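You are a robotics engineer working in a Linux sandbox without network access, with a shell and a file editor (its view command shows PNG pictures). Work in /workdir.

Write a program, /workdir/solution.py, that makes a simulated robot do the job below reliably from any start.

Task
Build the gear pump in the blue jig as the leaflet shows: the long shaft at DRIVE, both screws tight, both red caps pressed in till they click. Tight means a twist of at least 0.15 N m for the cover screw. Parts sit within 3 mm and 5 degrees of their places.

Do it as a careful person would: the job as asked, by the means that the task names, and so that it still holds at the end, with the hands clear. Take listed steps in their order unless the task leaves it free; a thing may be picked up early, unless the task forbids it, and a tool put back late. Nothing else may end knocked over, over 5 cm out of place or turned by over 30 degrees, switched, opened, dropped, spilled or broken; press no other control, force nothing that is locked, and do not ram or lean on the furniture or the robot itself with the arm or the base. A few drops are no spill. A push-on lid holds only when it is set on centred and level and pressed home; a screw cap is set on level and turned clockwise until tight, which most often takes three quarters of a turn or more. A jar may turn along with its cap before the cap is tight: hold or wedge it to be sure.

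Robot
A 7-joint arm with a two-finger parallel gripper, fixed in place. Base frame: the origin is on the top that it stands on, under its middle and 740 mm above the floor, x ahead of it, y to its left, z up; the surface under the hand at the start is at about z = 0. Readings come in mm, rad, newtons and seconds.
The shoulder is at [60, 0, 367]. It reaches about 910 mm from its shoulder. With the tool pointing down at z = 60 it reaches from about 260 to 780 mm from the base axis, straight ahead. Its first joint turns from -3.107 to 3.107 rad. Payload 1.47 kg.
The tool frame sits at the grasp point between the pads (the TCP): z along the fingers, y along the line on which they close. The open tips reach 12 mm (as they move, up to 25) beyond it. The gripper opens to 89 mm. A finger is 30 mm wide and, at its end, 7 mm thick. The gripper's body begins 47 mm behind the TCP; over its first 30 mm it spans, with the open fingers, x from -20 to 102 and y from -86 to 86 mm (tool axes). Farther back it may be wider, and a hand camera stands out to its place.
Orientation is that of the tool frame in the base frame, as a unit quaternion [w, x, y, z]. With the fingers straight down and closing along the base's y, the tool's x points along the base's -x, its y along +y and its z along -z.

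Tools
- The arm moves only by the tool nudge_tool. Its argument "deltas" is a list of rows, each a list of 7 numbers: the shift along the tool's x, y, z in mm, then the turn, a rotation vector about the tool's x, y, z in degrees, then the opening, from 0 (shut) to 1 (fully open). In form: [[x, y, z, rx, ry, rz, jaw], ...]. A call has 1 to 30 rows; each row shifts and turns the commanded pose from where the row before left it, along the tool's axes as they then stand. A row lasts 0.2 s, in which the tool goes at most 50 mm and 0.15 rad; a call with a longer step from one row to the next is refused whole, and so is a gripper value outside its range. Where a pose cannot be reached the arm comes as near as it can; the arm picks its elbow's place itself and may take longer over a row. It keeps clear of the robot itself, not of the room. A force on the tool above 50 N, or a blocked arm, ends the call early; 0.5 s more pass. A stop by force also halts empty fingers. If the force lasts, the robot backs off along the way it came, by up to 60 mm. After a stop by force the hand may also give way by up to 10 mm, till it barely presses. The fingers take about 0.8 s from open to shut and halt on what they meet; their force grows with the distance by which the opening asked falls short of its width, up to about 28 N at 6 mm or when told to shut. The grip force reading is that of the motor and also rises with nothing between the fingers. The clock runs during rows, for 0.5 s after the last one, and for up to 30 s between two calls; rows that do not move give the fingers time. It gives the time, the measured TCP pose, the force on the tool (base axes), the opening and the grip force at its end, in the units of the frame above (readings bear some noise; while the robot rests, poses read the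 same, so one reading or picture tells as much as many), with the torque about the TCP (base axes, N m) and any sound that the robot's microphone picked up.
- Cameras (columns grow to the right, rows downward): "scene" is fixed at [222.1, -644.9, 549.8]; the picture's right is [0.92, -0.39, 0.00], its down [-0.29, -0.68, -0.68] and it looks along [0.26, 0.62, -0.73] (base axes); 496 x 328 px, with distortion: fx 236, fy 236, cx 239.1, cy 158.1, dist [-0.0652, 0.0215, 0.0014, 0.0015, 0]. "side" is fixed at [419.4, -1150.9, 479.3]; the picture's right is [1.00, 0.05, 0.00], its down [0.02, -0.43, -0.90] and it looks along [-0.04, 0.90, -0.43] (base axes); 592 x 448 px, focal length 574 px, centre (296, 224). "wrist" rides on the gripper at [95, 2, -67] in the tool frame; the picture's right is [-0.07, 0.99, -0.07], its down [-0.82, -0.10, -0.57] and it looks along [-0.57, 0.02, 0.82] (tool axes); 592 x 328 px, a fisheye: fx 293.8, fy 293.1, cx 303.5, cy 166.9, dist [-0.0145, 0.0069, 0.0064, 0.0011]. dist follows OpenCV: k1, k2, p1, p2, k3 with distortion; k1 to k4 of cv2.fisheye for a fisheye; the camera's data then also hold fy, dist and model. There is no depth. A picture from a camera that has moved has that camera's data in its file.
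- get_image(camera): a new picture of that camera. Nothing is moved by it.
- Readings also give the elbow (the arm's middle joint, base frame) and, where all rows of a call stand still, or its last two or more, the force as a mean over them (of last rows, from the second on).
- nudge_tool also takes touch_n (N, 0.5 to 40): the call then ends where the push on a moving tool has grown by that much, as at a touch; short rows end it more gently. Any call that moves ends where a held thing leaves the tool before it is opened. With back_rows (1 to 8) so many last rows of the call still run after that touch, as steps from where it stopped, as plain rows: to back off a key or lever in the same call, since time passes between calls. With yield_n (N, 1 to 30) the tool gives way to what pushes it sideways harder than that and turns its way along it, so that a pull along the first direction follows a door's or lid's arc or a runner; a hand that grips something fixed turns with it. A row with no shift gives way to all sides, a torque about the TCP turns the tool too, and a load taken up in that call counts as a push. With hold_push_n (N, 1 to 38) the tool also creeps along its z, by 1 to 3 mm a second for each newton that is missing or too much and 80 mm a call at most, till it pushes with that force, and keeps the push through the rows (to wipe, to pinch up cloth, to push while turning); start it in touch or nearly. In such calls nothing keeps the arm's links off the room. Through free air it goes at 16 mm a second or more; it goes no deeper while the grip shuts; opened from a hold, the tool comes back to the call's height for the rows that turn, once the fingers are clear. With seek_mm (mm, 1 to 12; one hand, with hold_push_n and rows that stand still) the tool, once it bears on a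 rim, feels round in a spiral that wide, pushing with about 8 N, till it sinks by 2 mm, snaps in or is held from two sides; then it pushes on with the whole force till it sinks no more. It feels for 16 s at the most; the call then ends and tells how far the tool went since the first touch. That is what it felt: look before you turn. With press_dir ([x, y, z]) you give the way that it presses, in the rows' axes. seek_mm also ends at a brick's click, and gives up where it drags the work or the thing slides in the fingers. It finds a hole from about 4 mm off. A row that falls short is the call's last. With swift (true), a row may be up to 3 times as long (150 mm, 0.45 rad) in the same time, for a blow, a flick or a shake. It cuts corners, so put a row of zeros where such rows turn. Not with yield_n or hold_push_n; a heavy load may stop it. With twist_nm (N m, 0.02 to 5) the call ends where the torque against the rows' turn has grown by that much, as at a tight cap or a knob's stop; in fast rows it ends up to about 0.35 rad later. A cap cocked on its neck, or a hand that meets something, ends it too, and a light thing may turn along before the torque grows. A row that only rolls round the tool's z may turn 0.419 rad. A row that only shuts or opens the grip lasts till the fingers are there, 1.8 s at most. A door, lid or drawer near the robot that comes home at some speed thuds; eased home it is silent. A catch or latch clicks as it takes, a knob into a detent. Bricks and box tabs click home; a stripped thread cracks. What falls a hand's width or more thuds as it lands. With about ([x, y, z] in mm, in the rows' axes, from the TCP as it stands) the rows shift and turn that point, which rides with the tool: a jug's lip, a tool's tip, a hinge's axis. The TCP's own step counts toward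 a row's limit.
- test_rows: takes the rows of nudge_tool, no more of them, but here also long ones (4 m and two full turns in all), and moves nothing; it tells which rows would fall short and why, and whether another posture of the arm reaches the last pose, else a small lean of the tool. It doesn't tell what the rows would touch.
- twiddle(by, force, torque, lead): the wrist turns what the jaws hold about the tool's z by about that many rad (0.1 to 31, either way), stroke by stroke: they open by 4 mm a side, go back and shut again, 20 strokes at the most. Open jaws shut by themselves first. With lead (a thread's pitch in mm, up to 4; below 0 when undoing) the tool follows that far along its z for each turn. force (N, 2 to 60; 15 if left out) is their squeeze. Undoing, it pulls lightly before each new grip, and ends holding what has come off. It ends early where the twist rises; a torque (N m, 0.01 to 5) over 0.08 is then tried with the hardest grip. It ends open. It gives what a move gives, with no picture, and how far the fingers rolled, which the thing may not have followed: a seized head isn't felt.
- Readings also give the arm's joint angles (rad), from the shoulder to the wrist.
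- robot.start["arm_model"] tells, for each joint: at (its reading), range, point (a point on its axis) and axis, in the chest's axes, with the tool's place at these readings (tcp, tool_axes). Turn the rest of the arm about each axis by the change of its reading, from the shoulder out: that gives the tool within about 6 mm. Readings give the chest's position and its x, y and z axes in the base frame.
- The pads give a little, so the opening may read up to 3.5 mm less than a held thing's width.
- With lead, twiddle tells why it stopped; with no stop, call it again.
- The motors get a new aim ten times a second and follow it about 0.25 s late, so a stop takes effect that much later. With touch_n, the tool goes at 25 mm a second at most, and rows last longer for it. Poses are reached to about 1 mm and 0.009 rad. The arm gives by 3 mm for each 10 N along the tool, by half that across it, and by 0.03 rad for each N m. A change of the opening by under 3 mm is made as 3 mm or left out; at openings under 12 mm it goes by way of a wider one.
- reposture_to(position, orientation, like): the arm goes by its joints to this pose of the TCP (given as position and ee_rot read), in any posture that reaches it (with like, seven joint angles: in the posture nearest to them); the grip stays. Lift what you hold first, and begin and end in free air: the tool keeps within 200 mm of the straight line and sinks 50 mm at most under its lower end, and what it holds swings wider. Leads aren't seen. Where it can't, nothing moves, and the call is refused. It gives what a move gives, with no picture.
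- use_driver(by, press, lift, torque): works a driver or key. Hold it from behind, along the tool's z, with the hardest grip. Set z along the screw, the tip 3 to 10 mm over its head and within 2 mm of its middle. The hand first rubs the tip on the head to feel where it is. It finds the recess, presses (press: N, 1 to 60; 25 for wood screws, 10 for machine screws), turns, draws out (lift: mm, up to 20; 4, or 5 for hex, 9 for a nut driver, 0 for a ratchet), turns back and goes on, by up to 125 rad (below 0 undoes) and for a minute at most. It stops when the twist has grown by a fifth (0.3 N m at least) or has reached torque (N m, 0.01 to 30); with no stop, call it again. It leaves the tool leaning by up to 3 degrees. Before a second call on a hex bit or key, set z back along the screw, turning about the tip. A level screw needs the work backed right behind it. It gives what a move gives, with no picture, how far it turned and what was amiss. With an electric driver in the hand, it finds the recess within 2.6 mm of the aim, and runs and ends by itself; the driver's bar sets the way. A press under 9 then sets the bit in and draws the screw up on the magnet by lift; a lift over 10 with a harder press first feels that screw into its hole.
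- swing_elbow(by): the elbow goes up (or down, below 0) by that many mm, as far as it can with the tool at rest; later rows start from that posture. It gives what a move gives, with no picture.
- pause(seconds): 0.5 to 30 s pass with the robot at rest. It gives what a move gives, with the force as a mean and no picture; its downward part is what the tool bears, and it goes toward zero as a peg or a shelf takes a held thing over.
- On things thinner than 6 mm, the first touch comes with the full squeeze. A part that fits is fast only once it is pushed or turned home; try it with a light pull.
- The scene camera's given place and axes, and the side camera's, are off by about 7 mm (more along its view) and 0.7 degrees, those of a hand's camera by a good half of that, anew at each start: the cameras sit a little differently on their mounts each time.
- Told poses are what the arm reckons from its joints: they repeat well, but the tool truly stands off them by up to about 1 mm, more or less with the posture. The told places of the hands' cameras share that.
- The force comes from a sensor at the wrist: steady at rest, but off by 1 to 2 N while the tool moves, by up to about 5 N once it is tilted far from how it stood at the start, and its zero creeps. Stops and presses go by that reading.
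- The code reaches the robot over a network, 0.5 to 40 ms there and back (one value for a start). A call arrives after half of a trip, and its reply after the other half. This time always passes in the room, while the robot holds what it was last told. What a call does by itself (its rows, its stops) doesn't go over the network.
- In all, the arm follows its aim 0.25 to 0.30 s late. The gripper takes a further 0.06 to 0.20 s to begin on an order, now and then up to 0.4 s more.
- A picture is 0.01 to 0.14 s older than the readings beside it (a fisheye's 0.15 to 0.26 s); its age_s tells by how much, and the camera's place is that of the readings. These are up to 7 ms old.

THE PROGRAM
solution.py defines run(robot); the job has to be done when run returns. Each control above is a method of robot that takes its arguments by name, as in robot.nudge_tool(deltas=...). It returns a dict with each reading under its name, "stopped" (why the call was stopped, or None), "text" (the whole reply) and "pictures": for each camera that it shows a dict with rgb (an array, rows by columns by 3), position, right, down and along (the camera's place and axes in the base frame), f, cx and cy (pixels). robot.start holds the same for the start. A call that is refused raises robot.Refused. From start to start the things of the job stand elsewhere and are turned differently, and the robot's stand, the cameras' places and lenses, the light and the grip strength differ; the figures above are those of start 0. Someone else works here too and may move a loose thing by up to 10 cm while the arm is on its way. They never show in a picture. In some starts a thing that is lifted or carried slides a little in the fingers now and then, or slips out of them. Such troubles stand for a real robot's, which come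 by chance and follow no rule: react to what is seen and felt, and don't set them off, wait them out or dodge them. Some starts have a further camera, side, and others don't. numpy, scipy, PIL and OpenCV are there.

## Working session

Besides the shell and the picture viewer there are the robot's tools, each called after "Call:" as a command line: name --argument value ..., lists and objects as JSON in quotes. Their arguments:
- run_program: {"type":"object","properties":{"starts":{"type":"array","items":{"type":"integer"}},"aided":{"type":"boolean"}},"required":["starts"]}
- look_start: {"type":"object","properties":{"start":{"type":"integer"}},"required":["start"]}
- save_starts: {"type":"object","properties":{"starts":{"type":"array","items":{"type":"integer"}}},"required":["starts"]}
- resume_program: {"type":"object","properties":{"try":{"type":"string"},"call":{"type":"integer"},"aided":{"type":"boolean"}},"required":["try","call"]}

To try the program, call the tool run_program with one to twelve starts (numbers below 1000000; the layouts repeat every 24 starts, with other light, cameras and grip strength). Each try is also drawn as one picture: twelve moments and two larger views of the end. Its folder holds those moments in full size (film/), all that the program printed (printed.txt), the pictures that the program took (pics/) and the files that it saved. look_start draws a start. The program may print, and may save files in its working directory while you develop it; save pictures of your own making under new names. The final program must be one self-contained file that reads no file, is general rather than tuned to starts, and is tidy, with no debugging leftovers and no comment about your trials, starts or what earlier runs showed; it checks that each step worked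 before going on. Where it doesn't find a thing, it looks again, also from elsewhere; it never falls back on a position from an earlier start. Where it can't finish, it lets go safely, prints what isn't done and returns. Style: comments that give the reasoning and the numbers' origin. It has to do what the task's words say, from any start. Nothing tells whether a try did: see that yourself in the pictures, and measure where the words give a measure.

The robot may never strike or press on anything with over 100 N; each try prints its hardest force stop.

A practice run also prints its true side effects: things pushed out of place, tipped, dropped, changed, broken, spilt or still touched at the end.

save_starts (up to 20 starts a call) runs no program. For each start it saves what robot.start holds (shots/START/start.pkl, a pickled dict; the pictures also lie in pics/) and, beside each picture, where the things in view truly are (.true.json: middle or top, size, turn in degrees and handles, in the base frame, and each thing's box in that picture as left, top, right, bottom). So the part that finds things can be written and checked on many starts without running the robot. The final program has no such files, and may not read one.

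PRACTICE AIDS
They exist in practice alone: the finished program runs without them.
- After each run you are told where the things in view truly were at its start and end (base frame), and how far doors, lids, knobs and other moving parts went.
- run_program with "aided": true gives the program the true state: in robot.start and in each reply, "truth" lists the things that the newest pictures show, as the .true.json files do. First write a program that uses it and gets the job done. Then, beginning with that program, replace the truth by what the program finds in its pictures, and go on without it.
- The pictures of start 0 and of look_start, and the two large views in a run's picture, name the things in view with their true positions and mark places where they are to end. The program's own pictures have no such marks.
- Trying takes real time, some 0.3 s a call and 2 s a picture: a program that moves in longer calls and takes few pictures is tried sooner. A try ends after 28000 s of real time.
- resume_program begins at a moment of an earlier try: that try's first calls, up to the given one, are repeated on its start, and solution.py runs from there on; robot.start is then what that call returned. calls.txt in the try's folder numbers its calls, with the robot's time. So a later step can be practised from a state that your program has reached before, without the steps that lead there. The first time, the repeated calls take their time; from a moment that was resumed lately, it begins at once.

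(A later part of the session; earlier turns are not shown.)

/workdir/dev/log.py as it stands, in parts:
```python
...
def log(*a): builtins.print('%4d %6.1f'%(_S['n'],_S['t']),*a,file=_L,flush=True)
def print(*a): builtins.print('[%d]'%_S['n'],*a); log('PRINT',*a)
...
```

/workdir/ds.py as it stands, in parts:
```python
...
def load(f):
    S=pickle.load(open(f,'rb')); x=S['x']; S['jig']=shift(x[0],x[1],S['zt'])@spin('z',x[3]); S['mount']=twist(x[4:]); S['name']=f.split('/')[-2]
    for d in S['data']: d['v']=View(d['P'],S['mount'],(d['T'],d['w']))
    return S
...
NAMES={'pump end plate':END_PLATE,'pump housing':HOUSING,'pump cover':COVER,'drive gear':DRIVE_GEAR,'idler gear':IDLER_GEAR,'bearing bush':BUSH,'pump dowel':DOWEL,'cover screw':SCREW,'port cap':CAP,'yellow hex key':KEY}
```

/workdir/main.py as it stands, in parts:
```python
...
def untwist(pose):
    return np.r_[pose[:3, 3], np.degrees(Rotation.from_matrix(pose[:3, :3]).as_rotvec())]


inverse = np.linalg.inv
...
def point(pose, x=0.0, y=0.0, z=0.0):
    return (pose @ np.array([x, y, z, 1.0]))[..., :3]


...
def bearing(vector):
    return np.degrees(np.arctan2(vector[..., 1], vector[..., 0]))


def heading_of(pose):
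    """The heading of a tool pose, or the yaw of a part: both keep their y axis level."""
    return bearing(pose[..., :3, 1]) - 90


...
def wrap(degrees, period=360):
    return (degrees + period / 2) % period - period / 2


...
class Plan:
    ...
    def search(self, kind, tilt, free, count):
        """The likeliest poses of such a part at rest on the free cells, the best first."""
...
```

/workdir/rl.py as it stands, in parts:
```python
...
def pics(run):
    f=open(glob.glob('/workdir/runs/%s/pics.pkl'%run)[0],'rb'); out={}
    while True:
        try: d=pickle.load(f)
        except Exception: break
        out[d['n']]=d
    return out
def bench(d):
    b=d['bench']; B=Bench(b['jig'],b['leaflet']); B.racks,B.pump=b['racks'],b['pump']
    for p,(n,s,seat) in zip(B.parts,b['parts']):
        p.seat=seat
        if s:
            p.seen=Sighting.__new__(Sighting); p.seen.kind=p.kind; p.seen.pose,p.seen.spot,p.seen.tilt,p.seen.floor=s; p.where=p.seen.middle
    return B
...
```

```bash
cd /workdir && cat > t17.py <<'E'
import re,sys,glob
# per-lowering summary: heights and forces
for run in sys.argv[2:]:
    cur=[]
    for l in open('runs/%s/log.txt'%run):
        m=re.search(r'(lower|tamp)/(\S+) \[([^]]*)\] F \[([^]]*)\]',l)
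        if m and ('feel' in m[2] or 'press' in m[2]):
            p=[float(x) for x in m[3].split()]; F=[float(x) for x in m[4].split()]
            cur.append('|%.1f,%.1f z%.1f'%tuple(p) if 'feel' in m[2] else '%.1f@%.0f'%(p[2],F[2]))
        if re.search('LOWERED|TAMP|hangs',l):
            if sys.argv[1] in l or 'hangs' in l and sys.argv[1]=='hangs': print(run[4:],l.split()[0],l.split()[2][0],' '.join(cur[1 if 'TAMP' not in l else 0:])[:int(__import__('os').environ.get('W',330))])
            cur=[]
E
python3 t17.py bush 030_start{0,1,2,4,5,6,7,8,10,12,13}
```

```text
start0 142 L |-12.3,-0.6 z48.1 48.0@7 46.1@11 46.1@14 46.1@1
start0 155 T |-12.0,-0.6 z52.0 51.9@8 51.9@14 49.8@20 48.6@23 46.1@24 42.7@24 41.6@30 41.9@1
start0 188 L |13.2,-0.3 z48.4 47.3@6 46.4@11 45.0@11 45.0@0
start0 199 T |13.5,-0.1 z50.5 50.3@7 50.0@13 47.7@16 44.3@16 41.8@16 41.5@1
start1 149 L |-11.4,-0.6 z49.2 49.0@8 46.4@7 45.5@11 44.3@13 44.3@1
start1 160 T |-11.3,-0.4 z50.2 50.1@8 49.2@13 46.8@14 44.1@14 42.3@18 42.4@1
start1 224 L |12.5,-0.5 z48.6 48.6@7 48.3@15 48.3@1 |11.8,-0.1 z48.4 48.3@8 47.3@11 46.5@12 46.5@14 46.5@1
start1 238 T |13.5,-1.8 z53.0 52.7@6 52.5@14 52.2@21 50.4@24 48.9@28 45.8@28 43.7@28 42.3@33 42.8@3
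start2 201 L |-12.4,-0.2 z48.6 47.6@6 46.2@11 45.1@12 44.2@13 44.2@1
start2 212 T |-12.0,-0.3 z50.0 49.9@8 49.2@14 46.6@15 43.9@15 42.1@17 42.3@5
start2 243 L |13.7,-0.3 z49.0 48.4@6 45.7@9 44.3@12 44.3@1
start2 254 T |14.0,-0.4 z50.4 50.3@7 49.6@14 47.0@15 43.6@15 42.0@21 42.2@1
start4 133 L |-7.6,-0.7 z48.5 48.4@7 46.5@10 46.5@13 46.5@0
start4 145 T |-11.1,-0.1 z51.5 51.4@7 51.3@15 49.7@18 47.6@21 44.6@22 41.4@22 41.5@0
start4 206 L |14.0,-0.3 z48.5 48.1@7 47.9@14 47.8@0 |12.5,-0.1 z47.9 47.8@7 46.1@11 46.1@14 46.1@1
start4 219 T |13.8,-0.3 z51.8 51.6@7 51.3@13 50.7@19 49.2@23 45.3@24 42.6@24 41.2@28 41.5@4
start5 157 L |-4.0,-2.0 z48.6 48.0@6 46.3@11 46.2@14 46.2@0
start5 170 T |-11.0,-0.4 z52.9 52.7@10 52.6@17 50.9@21 49.7@25 47.0@26 44.8@26 42.3@29 42.7@0
start5 205 L |20.0,-1.6 z47.6 47.5@9 46.0@9 45.7@14 45.7@14 45.7@1
start5 220 T |14.0,-1.1 z52.9 52.7@8 52.4@15 50.7@20 48.2@21 45.0@21 42.5@22 42.5@29 42.5@39 42.5@40 42.6@0
start6 132 L |-11.4,0.3 z48.4 48.1@8 46.2@9 46.0@14 46.0@0
start6 145 T |-11.1,-0.1 z52.0 51.9@7 51.8@17 50.2@18 48.5@22 45.5@22 43.2@23 41.8@28 42.1@1
start6 175 L |12.8,-0.2 z47.8 47.6@7 45.9@11 45.8@12 45.8@3
start6 187 T |13.8,0.8 z51.8 51.7@7 51.5@15 49.8@19 47.3@20 44.7@21 42.0@22 42.0@3
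start7 151 L |-10.8,0.3 z49.6 49.6@9 49.4@14 50.2@1 |-12.1,0.5 z49.3 49.2@9 48.4@11 47.3@12 47.2@14 47.2@1
start7 164 T |-10.3,-0.2 z52.4 52.3@9 52.2@16 51.1@22 49.2@27 45.3@27 42.5@28 42.1@35 42.2@2
start7 197 L |20.3,-1.1 z49.3 48.7@6 45.7@9 44.5@12 44.6@1
start7 208 T |13.9,-0.5 z50.5 50.4@8 49.1@14 46.9@15 42.5@16 42.1@23 42.9@0
start8 143 L |-11.6,-0.6 z47.8 47.7@9 46.7@10 45.9@12 45.8@16 45.8@-0
start8 158 T |-11.3,-0.2 z53.0 52.9@8 52.6@14 52.5@20 50.5@24 48.1@27 45.3@26 42.8@28 42.7@36 42.7@42 42.8@0
start8 190 L |13.5,-0.7 z48.4 48.3@8 46.0@9 45.9@14 46.1@1
start8 205 T |13.6,-0.1 z53.0 52.8@7 52.6@14 50.8@18 48.7@20 45.5@19 42.6@20 42.6@28 42.6@36 42.6@40 42.8@4
start10 224 P |-12.3,0.7 z48.8 48.7@8 48.7@1 |-13.4,0.4 z48.8 48.9@8 48.9@0 |-11.8,-0.3 z49.1 48.6@6 48.6@9 48.6@0 |-12.5,-0.8 z48.9 48.9@5 48.9@8 48.9@-0 |-11.9,0.7 z48.8 48.7@7 48.8@1 |-12.0,-0.9 z48.7 48.6@8 48.6@1 |-12.6,1.6 z50.0 50.0@8 49.9@1 |-14.7,-0.2 z49.9 49.6@5 49.6@8 49.3@-0 |-11.2,-0.4 z48.7 48.2@8 48.2@9 48.2@1 |-12.5,-1.5 z48.
start10 254 L |-12.4,-0.1 z48.9 48.1@5 46.6@10 45.8@11 44.7@13 44.6@0
start10 265 T |-11.2,-0.2 z50.5 50.4@8 49.4@13 46.7@14 44.3@14 42.0@18 42.2@0
start10 310 L |12.2,-1.3 z48.7 48.7@7 48.6@13 48.6@3 |11.3,-1.1 z48.5 48.5@7 46.9@10 46.4@13 46.4@12 46.4@3
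start10 324 T |13.0,-0.7 z52.6 52.5@7 52.4@15 51.5@19 49.6@25 47.4@26 44.4@26 42.4@28 42.3@34 42.5@6
start12 146 L |-11.9,0.2 z48.3 48.2@8 45.7@8 44.4@10 44.3@0
start12 160 T |-11.6,-0.0 z50.8 50.7@8 49.5@13 46.1@13 43.3@13 42.4@17 42.4@26 42.4@33 42.4@42 42.3@0
start12 191 L |13.1,0.8 z48.6 47.9@6 46.4@9 45.1@12 45.1@1
start12 202 T |13.8,0.3 z51.2 51.1@8 50.6@12 48.3@15 45.8@15 42.3@17 42.6@1
start13 146 L |-12.4,-0.3 z48.1 48.0@9 46.3@9 46.3@13 46.3@0
start13 161 T |-12.1,-0.4 z53.0 52.9@6 52.8@15 51.5@19 49.8@23 47.1@24 44.5@24 42.5@25 42.5@34 42.5@43 42.7@1
start13 195 L |12.2,0.3 z49.1 48.5@5 47.7@10 46.7@12 46.5@16 46.3@0
start13 210 T |12.7,-0.5 z52.8 52.7@8 52.6@13 52.1@21 50.3@23 47.8@27 45.9@27 42.7@27 42.5@36 42.5@41 42.8@3
```

```bash
cd /workdir && W=210 python3 t17.py dowel 030_start{0,1,2,4,7,10,13}; W=250 python3 t17.py cover 030_start{0,1,2,6,7,10} | grep " L "; W=900 python3 t17.py hangs 030_start8; python3 t17.py cap 030_start2
```

```text
start0 233 L |-31.8,-16.7 z59.8 59.5@7 56.9@9 54.6@13 53.5@17 51.4@16 50.1@17 48.7@17 48.7@0
start0 238 T |-30.8,-17.1 z70.2
start0 272 L |33.4,15.3 z59.1 59.0@8 56.5@10 56.0@17 54.6@18 53.9@18 53.8@21 53.8@1
start0 283 T |33.8,15.9 z75.7 75.6@9 75.5@16 74.8@23 71.0@24 69.6@29 69.8@1
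start1 272 L |-33.5,-15.9 z59.1 58.3@6 57.1@9 56.0@13 54.2@17 52.9@18 52.0@18 51.8@18 51.8@3
start1 282 T |-31.8,-16.1 z73.9 73.8@8 73.7@13 70.9@17 70.1@23 70.4@1
start1 318 L |33.7,15.9 z58.3 58.2@6 56.0@9 54.7@12 53.1@15 50.8@15 49.4@17 47.7@16 47.2@20 47.2@20 47.2@1
start1 326 T |33.4,15.0 z70.5 70.4@10 70.2@16 70.6@1
start2 287 L |-33.1,-16.8 z58.6 58.6@8 56.5@11 56.0@18 55.6@20 55.6@20 55.6@2
start2 299 T |-32.8,-16.6 z78.4 78.3@8 78.1@17 76.6@21 74.9@26 71.8@27 69.7@31 70.2@4
start2 331 L |33.5,15.2 z58.8 58.8@7 58.2@13 56.0@14 55.9@18 55.9@1
start2 343 T |33.6,15.6 z78.6 78.5@9 78.4@16 76.8@21 75.1@28 71.5@29 69.9@32 70.1@3
start4 251 L |-32.6,-15.9 z58.8 57.0@4 55.7@8 53.3@9 50.2@11 47.3@13 47.3@1
start4 256 T |-31.6,-16.9 z69.4
start4 288 L |33.0,15.1 z59.1 59.0@9 56.2@10 55.9@17 54.9@18 53.7@17 53.2@19 53.2@20 53.2@3
start4 299 T |33.2,15.3 z75.1 75.0@8 75.1@14 74.5@23 71.3@24 68.9@28 69.2@2
start7 243 L |-32.5,-14.9 z56.9 56.6@6 54.1@10 52.4@14 51.3@17 50.3@18 49.3@18 49.3@2
start7 251 T |-33.0,-15.8 z70.5 70.4@9 70.2@16 70.3@1
start7 282 L |33.3,15.4 z60.2 59.9@8 57.5@12 56.7@18 55.5@18 55.4@18 55.4@2
start7 293 T |34.7,15.3 z77.0 76.9@8 76.8@16 75.4@23 72.4@26 69.9@29 70.4@3
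start10 357 L |-33.2,-16.4 z59.2 58.8@7 56.9@9 56.0@14 54.0@16 52.8@19 52.7@18 52.7@1
start10 367 T |-33.3,-16.5 z75.2 75.1@8 75.1@16 72.3@19 70.2@23 70.5@1
start10 398 L |33.0,15.3 z59.6 59.6@7 58.0@11 56.9@17 56.2@20 55.8@19 55.7@18 55.7@2
start10 410 T |33.3,15.9 z77.7 77.6@9 77.6@16 76.0@21 75.3@28 71.6@28 70.1@32 70.4@3
start13 243 L |-32.5,-16.2 z59.5 57.8@5 56.7@9 54.1@11 53.3@14 50.3@14 48.4@14 48.4@0
start13 252 T |-32.9,-17.1 z71.0 71.0@6 70.5@16 70.3@22 70.5@0
start13 282 L |33.5,16.7 z58.9 56.7@3 55.7@7 53.1@9 50.4@11 47.4@12 47.4@2
start13 290 T |34.2,16.8 z70.8 70.6@7 70.4@16 70.5@0
start0 443 L |1.4,-0.4 z63.7
start1 496 L |15.6,-0.5 z62.1
start2 507 L |-1.1,-1.1 z68.8 65.5@-0 62.4@0
start6 426 L |0.9,-0.5 z65.9
start7 537 L |-0.9,0.5 z61.9
start10 550 L |-1.0,-0.2 z61.8
start8 532 P |21.5,-4.5 z80.2 80.2@5 |20.3,-4.3 z80.1 80.0@6 80.7@-1 |21.0,-5.1 z78.8 78.2@4 78.0@4 77.7@5 77.7@0 |22.9,-5.1 z78.7 78.3@5 78.3@5 |21.4,-5.2 z78.9 78.9@4 |21.0,-4.3 z79.0 78.9@4 |19.5,-4.9 z79.6 79.6@4 |20.0,-3.6 z79.9 79.5@6 79.4@5 78.9@-1 |22.2,-5.4 z78.7 78.8@4 |21.0,-2.7 z79.1 79.2@5 80.0@-0 |23.3,-2.3 z77.9 77.8@5 78.3@-0 |21.2,-5.5 z78.6 77.5@5 77.6@3 77.2@6 77.1@6 77.0@-1 |21.9,-5.6 z77.7 77.4@4 76.9@6 76.9@4 |20.4,-7.2 z77.9 78.0@2 76.9@5 76.8@4 |21.0,-6.4 z77.9 77.9@3 77.4@6 77.2@6 78.0@-0 |19.8,-5.8 z78.8 78.5@4 |19.8,-6.2 z78.7 78.6@4 |19.5,-7.1 z79.0 78.8@4 |19.4,-5.3 z79.0 78.8@4 |19.8,-7.2 z78.6 78.6@6 79.3@-0 |22.2,-4.7 z78.4 77.9@5 78.0@6 78.5@-0 |22.4,-3.7 z77.7 77.7@3 77.4@6 77.4@5 |18.5,-7.1 z78.2 77.9@4 77.8@6 78.0@0 |19.8,-7.9 z77.8 77.7@5 |21.2,-6.9 z77.5 77.5@3 77.6@6 77.8@-0 |19.5,-5.2 z78.6 78.2@2 78.2@7 78.9@-1 |21.6,-4.7 z78.1 77.8@5 77.8@-0 |20.2,-8.7 z77.8 
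start2 999 L |-1.3,-36.9 z68.4
start2 1025 L |4.3,20.2 z80.6
start2 1035 T |-0.9,16.3 z89.4 89.1@10 88.6@16 87.5@20 87.9@4
start2 1092 L |-1.1,-37.7 z69.0 68.1@4
start2 1102 T |-0.2,-18.4 z89.3 89.0@7 88.1@13 88.4@1
```

```bash
cd /workdir && cat > t18.py <<'E'
from rl import *
# gear yaw estimates against the truth
for run in sys.argv[1:]:
    D=pics(run); out=[]
    for n,d in D.items():
        if not d['bench'] or n>600: continue
        T={t['name']:t for t in d['truth']}
        if d['held'] and d['held'][0]=='idler gear' and 'idler gear' in T:
            pose=d['T']@inverse(d['held'][1][1]); B=bench(d); dr=B.parts[3]
            out.append('%d idler %+.0f (T%d) drive %s'%(n,wrap(heading_of(pose)-T['idler gear']['yaw'],36),T['idler gear']['tilt'],'%+.0f'%wrap(heading_of(B.pump@dr.seat)-T['drive gear']['yaw'],36) if 'drive gear' in T else '-'))
    print(run,'; '.join(out))
E
python3 t18.py 030_start{0,1,2,4,5,6,7,8,10,12}; python3 rl.py 030_start8 381 385 396 537
```

```text
030_start0 398 idler -0 (T0) drive -0
030_start1 426 idler -0 (T180) drive +1; 453 idler +4 (T180) drive +1
030_start2 468 idler -0 (T1) drive -0
030_start4 409 idler -0 (T0) drive +0; 433 idler -1 (T1) drive +0; 457 idler +17 (T1) drive +0; 483 idler -0 (T1) drive +0; 507 idler +6 (T1) drive +0; 531 idler -0 (T1) drive +0; 556 idler +18 (T1) drive +0; 582 idler +0 (T1) drive +0
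030_start5 417 idler -18 (T1) drive +1; 440 idler -0 (T1) drive +1; 462 idler -0 (T1) drive +1; 484 idler -1 (T0) drive +1; 508 idler +0 (T1) drive +1; 532 idler +0 (T1) drive +1; 554 idler +1 (T1) drive +1; 577 idler -0 (T1) drive +1; 600 idler +0 (T0) drive +1
030_start6 358 idler -0 (T0) drive -0; 385 idler -0 (T1) drive -0
030_start7 429 idler +18 (T90) drive +1; 470 idler -0 (T179) drive +1; 497 idler -15 (T179) drive +1
030_start8 396 idler +18 (T1) drive +1; 537 idler +7 (T14) drive +2; 561 idler -1 (T1) drive +2; 587 idler -0 (T1) drive +2
030_start10 504 idler -5 (T2) drive -1
030_start12 388 idler -1 (T0) drive -0; 412 idler -1 (T0) drive -0; 437 idler -18 (T0) drive -0; 463 idler -1 (T0) drive -0; 487 idler -0 (T1) drive -0; 513 idler -0 (T1) drive -0; 537 idler +17 (T0) drive -0; 562 idler -1 (T0) drive -0; 588 idler +17 (T0) drive -0
```

View /workdir/v/a.png

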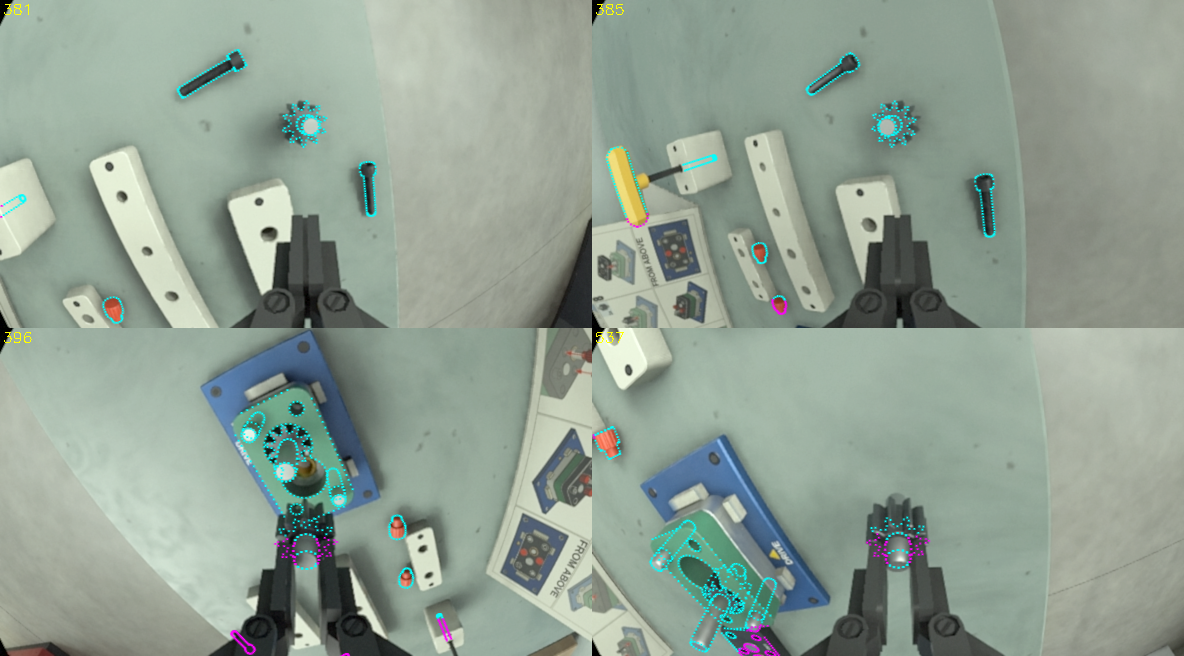

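```bash
cd /workdir && ls shots | sort -n | tr '\n' ' '; ls shots/1 shots/1/pics; cat ds.py | head -40; python3 - <<'E'
import json,glob
def tr(s):
    out={}
    for f in glob.glob('shots/%d/pics/*.true.json'%s):
        d=json.load(open(f))
        for t in (d if isinstance(d,list) else d['things']): out[t['name'],tuple(t['centre'])]=t
    return out
import os
for a in (1,2,13):
  for s in (a,a+24,a+48):
    if os.path.exists('shots/%d'%s): print(s,sorted((k[0][-6:],int(k[1][0]),int(k[1][1]),int(t['yaw']),t['tilt']) for k,t in tr(s).items()))
E
```

```text
0 1 2 4 5 6 7 8 9 10 11 12 13 14 15 16 17 18 19 20 22 23 24 25 26 27 28 29 30 31 48 51 1000 1001 shots/1:
pics
start.pkl

shots/1/pics:
000_scene.json
000_scene.png
000_scene.true.json
000_side.json
000_side.png
000_side.true.json
000_wrist.json
000_wrist.png
000_wrist.true.json
import pickle,glob,numpy as np,cv2
from main import *
np.set_printoptions(precision=2, suppress=True, linewidth=160)
SETS=sorted(glob.glob('/workdir/runs/01[89]_start*/set.pkl')+glob.glob('/workdir/runs/02[0]_start*/set.pkl'))
def load(f):
    S=pickle.load(open(f,'rb')); x=S['x']; S['jig']=shift(x[0],x[1],S['zt'])@spin('z',x[3]); S['mount']=twist(x[4:]); S['name']=f.split('/')[-2]
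    for d in S['data']: d['v']=View(d['P'],S['mount'],(d['T'],d['w']))
    return S
def gam(rgb,g=0.7): return (255*(rgb/255.)**g).astype(np.uint8)
def save(name,rgb): cv2.imwrite('/workdir/v/'+name,np.ascontiguousarray(rgb[...,::-1]))

def draw(v,kind,pose,size=160,extra=None):
    e=kind.edges(point(inverse(pose),*v.eye)); px=v.project(place(pose,e[:,:3])); c=(px.min(0)+px.max(0))/2; r=np.ptp(px,axis=0).max()/2*1.15+5; k=size/2/r
    im=cv2.warpAffine(gam(v.picture['rgb']),np.array([[k,0,size/2-k*c[0]],[0,k,size/2-k*c[1]]]),(size,size),flags=cv2.INTER_CUBIC)
    for p,s in zip((px-c)*k+size/2,v.shows(px)): cv2.circle(im,tuple(np.round(p*16).astype(int).tolist()),10,(0,255,255) if s else (255,0,255),-1,cv2.LINE_AA,4)
    if extra: cv2.putText(im,extra,(2,11),0,.38,(255,255,0),1,cv2.LINE_AA)
    return im
def sheet(ims,n,name='a.png'):
    ims=list(ims)
    while len(ims)%n: ims.append(ims[0]*0)
    save(name,np.vstack([np.hstack(ims[k:k+n]) for k in range(0,len(ims),n)]))
NAMES={'pump end plate':END_PLATE,'pump housing':HOUSING,'pump cover':COVER,'drive gear':DRIVE_GEAR,'idler gear':IDLER_GEAR,'bearing bush':BUSH,'pump dowel':DOWEL,'cover screw':SCREW,'port cap':CAP,'yellow hex key':KEY}
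1 [(' cover', 367, 58, 82, 0), (' dowel', 628, -18, 0, 0), (' dowel', 672, -18, 0, 0), (' plate', 433, -114, 156, 0), (' screw', 721, 118, -98, 85), (' screw', 827, -106, 22, 85), ('e gear', 541, -123, -73, 0), ('eaflet', 583, 289, 3, 0), ('ex key', 779, 76, 0, 0), ('g bush', 343, -97, 104, 0), ('g bush', 344, -51, 93, 0), ('ousing', 525, 79, -176, 0), ('r gear', 756, -62, -44, 90), ('rt cap', 609, 31, -22, 90), ('rt cap', 650, 25, -131, 90)]
25 [(' cover', 367, 58, 82, 0), (' dowel', 628, -18, 0, 0), (' dowel', 672, -18, 0, 0), (' plate', 433, -114, 156, 0), (' screw', 721, 118, -98, 85), (' screw', 827, -106, 22, 85), ('e gear', 541, -123, -73, 0), ('eaflet', 583, 289, 3, 0), ('ex key', 779, 76, 0, 0), ('g bush', 343, -97, 104, 0), ('g bush', 344, -51, 93, 0), ('ousing', 525, 79, -176, 0), ('r gear', 756, -62, -44, 90), ('rt cap', 609, 31, -22, 90), ('rt cap', 650, 25, -131, 90)]
2 [(' cover', 276, -118, 50, 0), (' dowel', 422, -450, -43, 0), (' dowel', 455, -480, -43, 0), (' plate', 179, -274, -44, 0), (' screw', 487, -509, -43, 0), (' screw', 520, -539, -43, 0), ('e gear', 323, -632, -35, 115), ('g bush', 147, -132, 16, 0), ('g bush', 367, -228, 25, 0), ('ousing', 222, -380, -122, 0), ('r gear', 383, -471, -42, 0), ('rt cap', 495, -297, -121, 90), ('rt cap', 523, -468, -59, 90)]
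26 [(' cover', 276, -118, 50, 0), (' dowel', 423, -450, -43, 0), (' dowel', 455, -479, -43, 0), (' plate', 179, -274, -44, 0), (' screw', 487, -509, -43, 0), (' screw', 520, -539, -43, 0), ('e gear', 323, -632, -35, 115), ('g bush', 147, -132, 16, 0), ('g bush', 367, -228, 25, 0), ('ousing', 222, -380, -122, 0), ('r gear', 383, -471, -42, 0), ('rt cap', 495, -296, -121, 90), ('rt cap', 524, -468, -59, 90)]
13 [(' cover', 255, -350, 136, 0), (' dowel', 430, -364, -45, 0), (' dowel', 461, -395, -45, 0), (' plate', 342, 84, 112, 0), (' screw', 462, -443, -167, 85), (' screw', 545, -540, 148, 85), ('e gear', 382, -342, 128, 103), ('eaflet', 636, -97, -50, 0), ('ex key', 604, -402, -45, 0), ('g bush', 237, -264, -159, 0), ('g bush', 475, -354, -106, 0), ('ousing', 205, -173, 98, 0), ('r gear', 324, -481, -27, 125), ('rt cap', 461, -211, 17, 90), ('rt cap', 508, -222, -159, 90)]
```

```bash
cd /workdir && cp -r src v/src_bak2 && python3 - <<'E'
from rl import *
for run in ['030_start%d'%k for k in (0,1,2,7,13,10)]:
    D=pics(run); d=[d for d in D.values() if d['bench'] and d['bench']['parts'][0][1]][0]; B=bench(d)
    T=[t for t in pickle.load(open('runs/%s/start.pkl'%run,'rb'))['truth']]
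    for t in T:
        if t['name']=='leaflet': print('L',point(inverse(B.leaflet),*t['centre']),round(wrap(t['yaw']-heading_of(B.leaflet))),untwist(inverse(B.jig)@B.leaflet)[[0,1,5]],end=' ')
        elif t['tilt']>20:
            p=min((p for p in B.parts if p.seen and p.kind is NAMES[t['name']]),key=lambda p:np.linalg.norm(p.where-t['centre']))
            print(p.kind.name[:3],t['tilt'],round(wrap(bearing(p.seen.pose[:3,2])-t['yaw'])),end='; ')
    print()
E
```

```text
scr 85 107; scr 85 107; cap 90 180; L [ -2.82  94.28 131.55] 0 [ 63.48 214.97   6.5 ] 
idl 90 89; scr 85 107; scr 85 -107; cap 90 -179; cap 90 179; L [ -1.52  92.71 132.58] -1 [121.79 194.1    3.5 ] 
dri 115 -127; cap 90 180; cap 90 177; 
scr 85 -106; scr 85 108; cap 90 180; L [  3.91  95.74 132.03] 0 [-19.95 241.    -4.5 ] 
dri 103 -82; idl 125 87; scr 85 107; scr 85 107; cap 90 -179; cap 90 -180; L [ -3.61  96.02 132.46] 1 [109.98 219.58  -6.  ] 
scr 85 -107; scr 85 -107; cap 90 180; cap 90 179; L [ -0.96  94.29 132.13] 0 [ 52.41 226.23   5.  ] 
```

```bash
cd /workdir && W=420 python3 t17.py "hex key" 030_start{1,2,6,10}; for r in 1 2 6 10; do grep "tighten_screws/take/jaws" runs/030_start$r/log.txt | cut -c1-6,40-110 | sed -E 's/  +/ /g'; done
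```

```text
start1 816 L |309.4,74.2 z164.0 164.0@3 |307.9,73.7 z118.2
start1 1015 L |309.8,74.1 z166.7 166.5@2 |306.8,73.6 z155.6 152.8@-0 150.4@-1 148.2@-1 145.1@-0 142.8@-0 141.8@-0 139.4@-0 136.4@-2 134.5@-0 131.7@-2 128.9@-1 128.1@-0 125.2@-1 123.0@-0 122.4@0 120.7@1
start1 1078 L |307.3,73.3 z136.0 132.1@-1 128.6@-1 125.9@-0 124.0@-1 121.6@-0 119.6@-1 116.5@-1 115.2@-1 114.9@3
start1 1134 L |309.1,74.4 z160.2 160.2@3 |307.0,74.0 z114.6 114.3@4
start1 1347 L |310.3,74.5 z169.8 169.8@4 |307.2,73.9 z169.9 170.0@3 |310.5,74.6 z169.9 169.9@4 |305.2,73.8 z170.1 170.2@3 |312.9,74.6 z169.9 170.0@3 |309.0,72.4 z124.2 124.2@3
start2 740 L |307.9,76.9 z144.2 141.9@-0 138.6@0 136.3@1 135.0@-0 132.3@0 129.6@-0 127.4@0 125.5@1 123.8@-0 121.3@0 120.3@0 117.6@-0 115.1@1 113.8@0
start2 925 L |307.0,77.1 z158.8 158.7@4 |304.6,77.8 z158.4 157.7@3 157.5@3 |307.2,78.3 z159.0 158.8@4 |302.3,77.2 z158.8 159.0@3 |309.5,77.4 z158.7 158.7@4 |305.1,74.6 z140.7 138.7@1 136.0@0 133.6@1 132.0@1 130.3@-0 128.6@2 127.3@0 125.9@2 124.3@1 124.2@1
start6 671 L |307.9,74.3 z118.2 118.4@2
start10 842 L |307.4,75.6 z163.5 161.3@0 157.9@-0 155.2@-0 151.6@-0 148.3@-0 144.8@-0 142.3@-0 140.1@0 137.4@0 134.5@-0 131.4@-0 128.7@0 125.8@-0 123.8@0 120.9@-1 118.8@0
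start10 971 L |308.0,76.2 z122.7 119.6@0 117.8@1 116.3@1 115.0@1 113.9@3
 678 [309.5 73.6 114.8] F [-0.1 0.6 -0.3] Tz 0.00 w 18.0 
 839 1 [309.6 74. 114.2] F [ 0.1 0.6 -0.5] Tz 0.00 w 18.0 
1034 1 [306.5 73.2 114.6] F [-0.3 0.8 -0.9] Tz 0.00 w 18.0 
1104 1 [309.3 73.4 114.2] F [ 0.1 0.4 -0.7] Tz 0.01 w 18.0 
1158 1 [306.6 73.1 114.9] F [ 0.4 0.6 -0.7] Tz -0.02 w 18.0 
 600 [308.5 77.1 113.8] F [-0.4 -0.5 0.8] Tz 0.00 w 18.0 
 760 1 [308.2 76.4 113. ] F [-0.4 -0.3 0.5] Tz 0.00 w 18.0 
 554 [309.2 73.7 113.4] F [-0.3 -0.3 0.1] Tz 0.00 w 18.0 
 692 1 [305.9 73.5 113.6] F [ 0. -0.5 0.1] Tz 0.01 w 18.0 
 690 [309.1 75.6 115.1] F [-0.1 0.7 0.4] Tz 0.01 w 17.9 
 864 1 [309.5 76.7 114.1] F [0.2 0.8 0.5] Tz 0.01 w 17.9 
 994 1 [308.3 75.7 115. ] F [-0.7 0.6 0.6] Tz 0.01 w 17.9 
```

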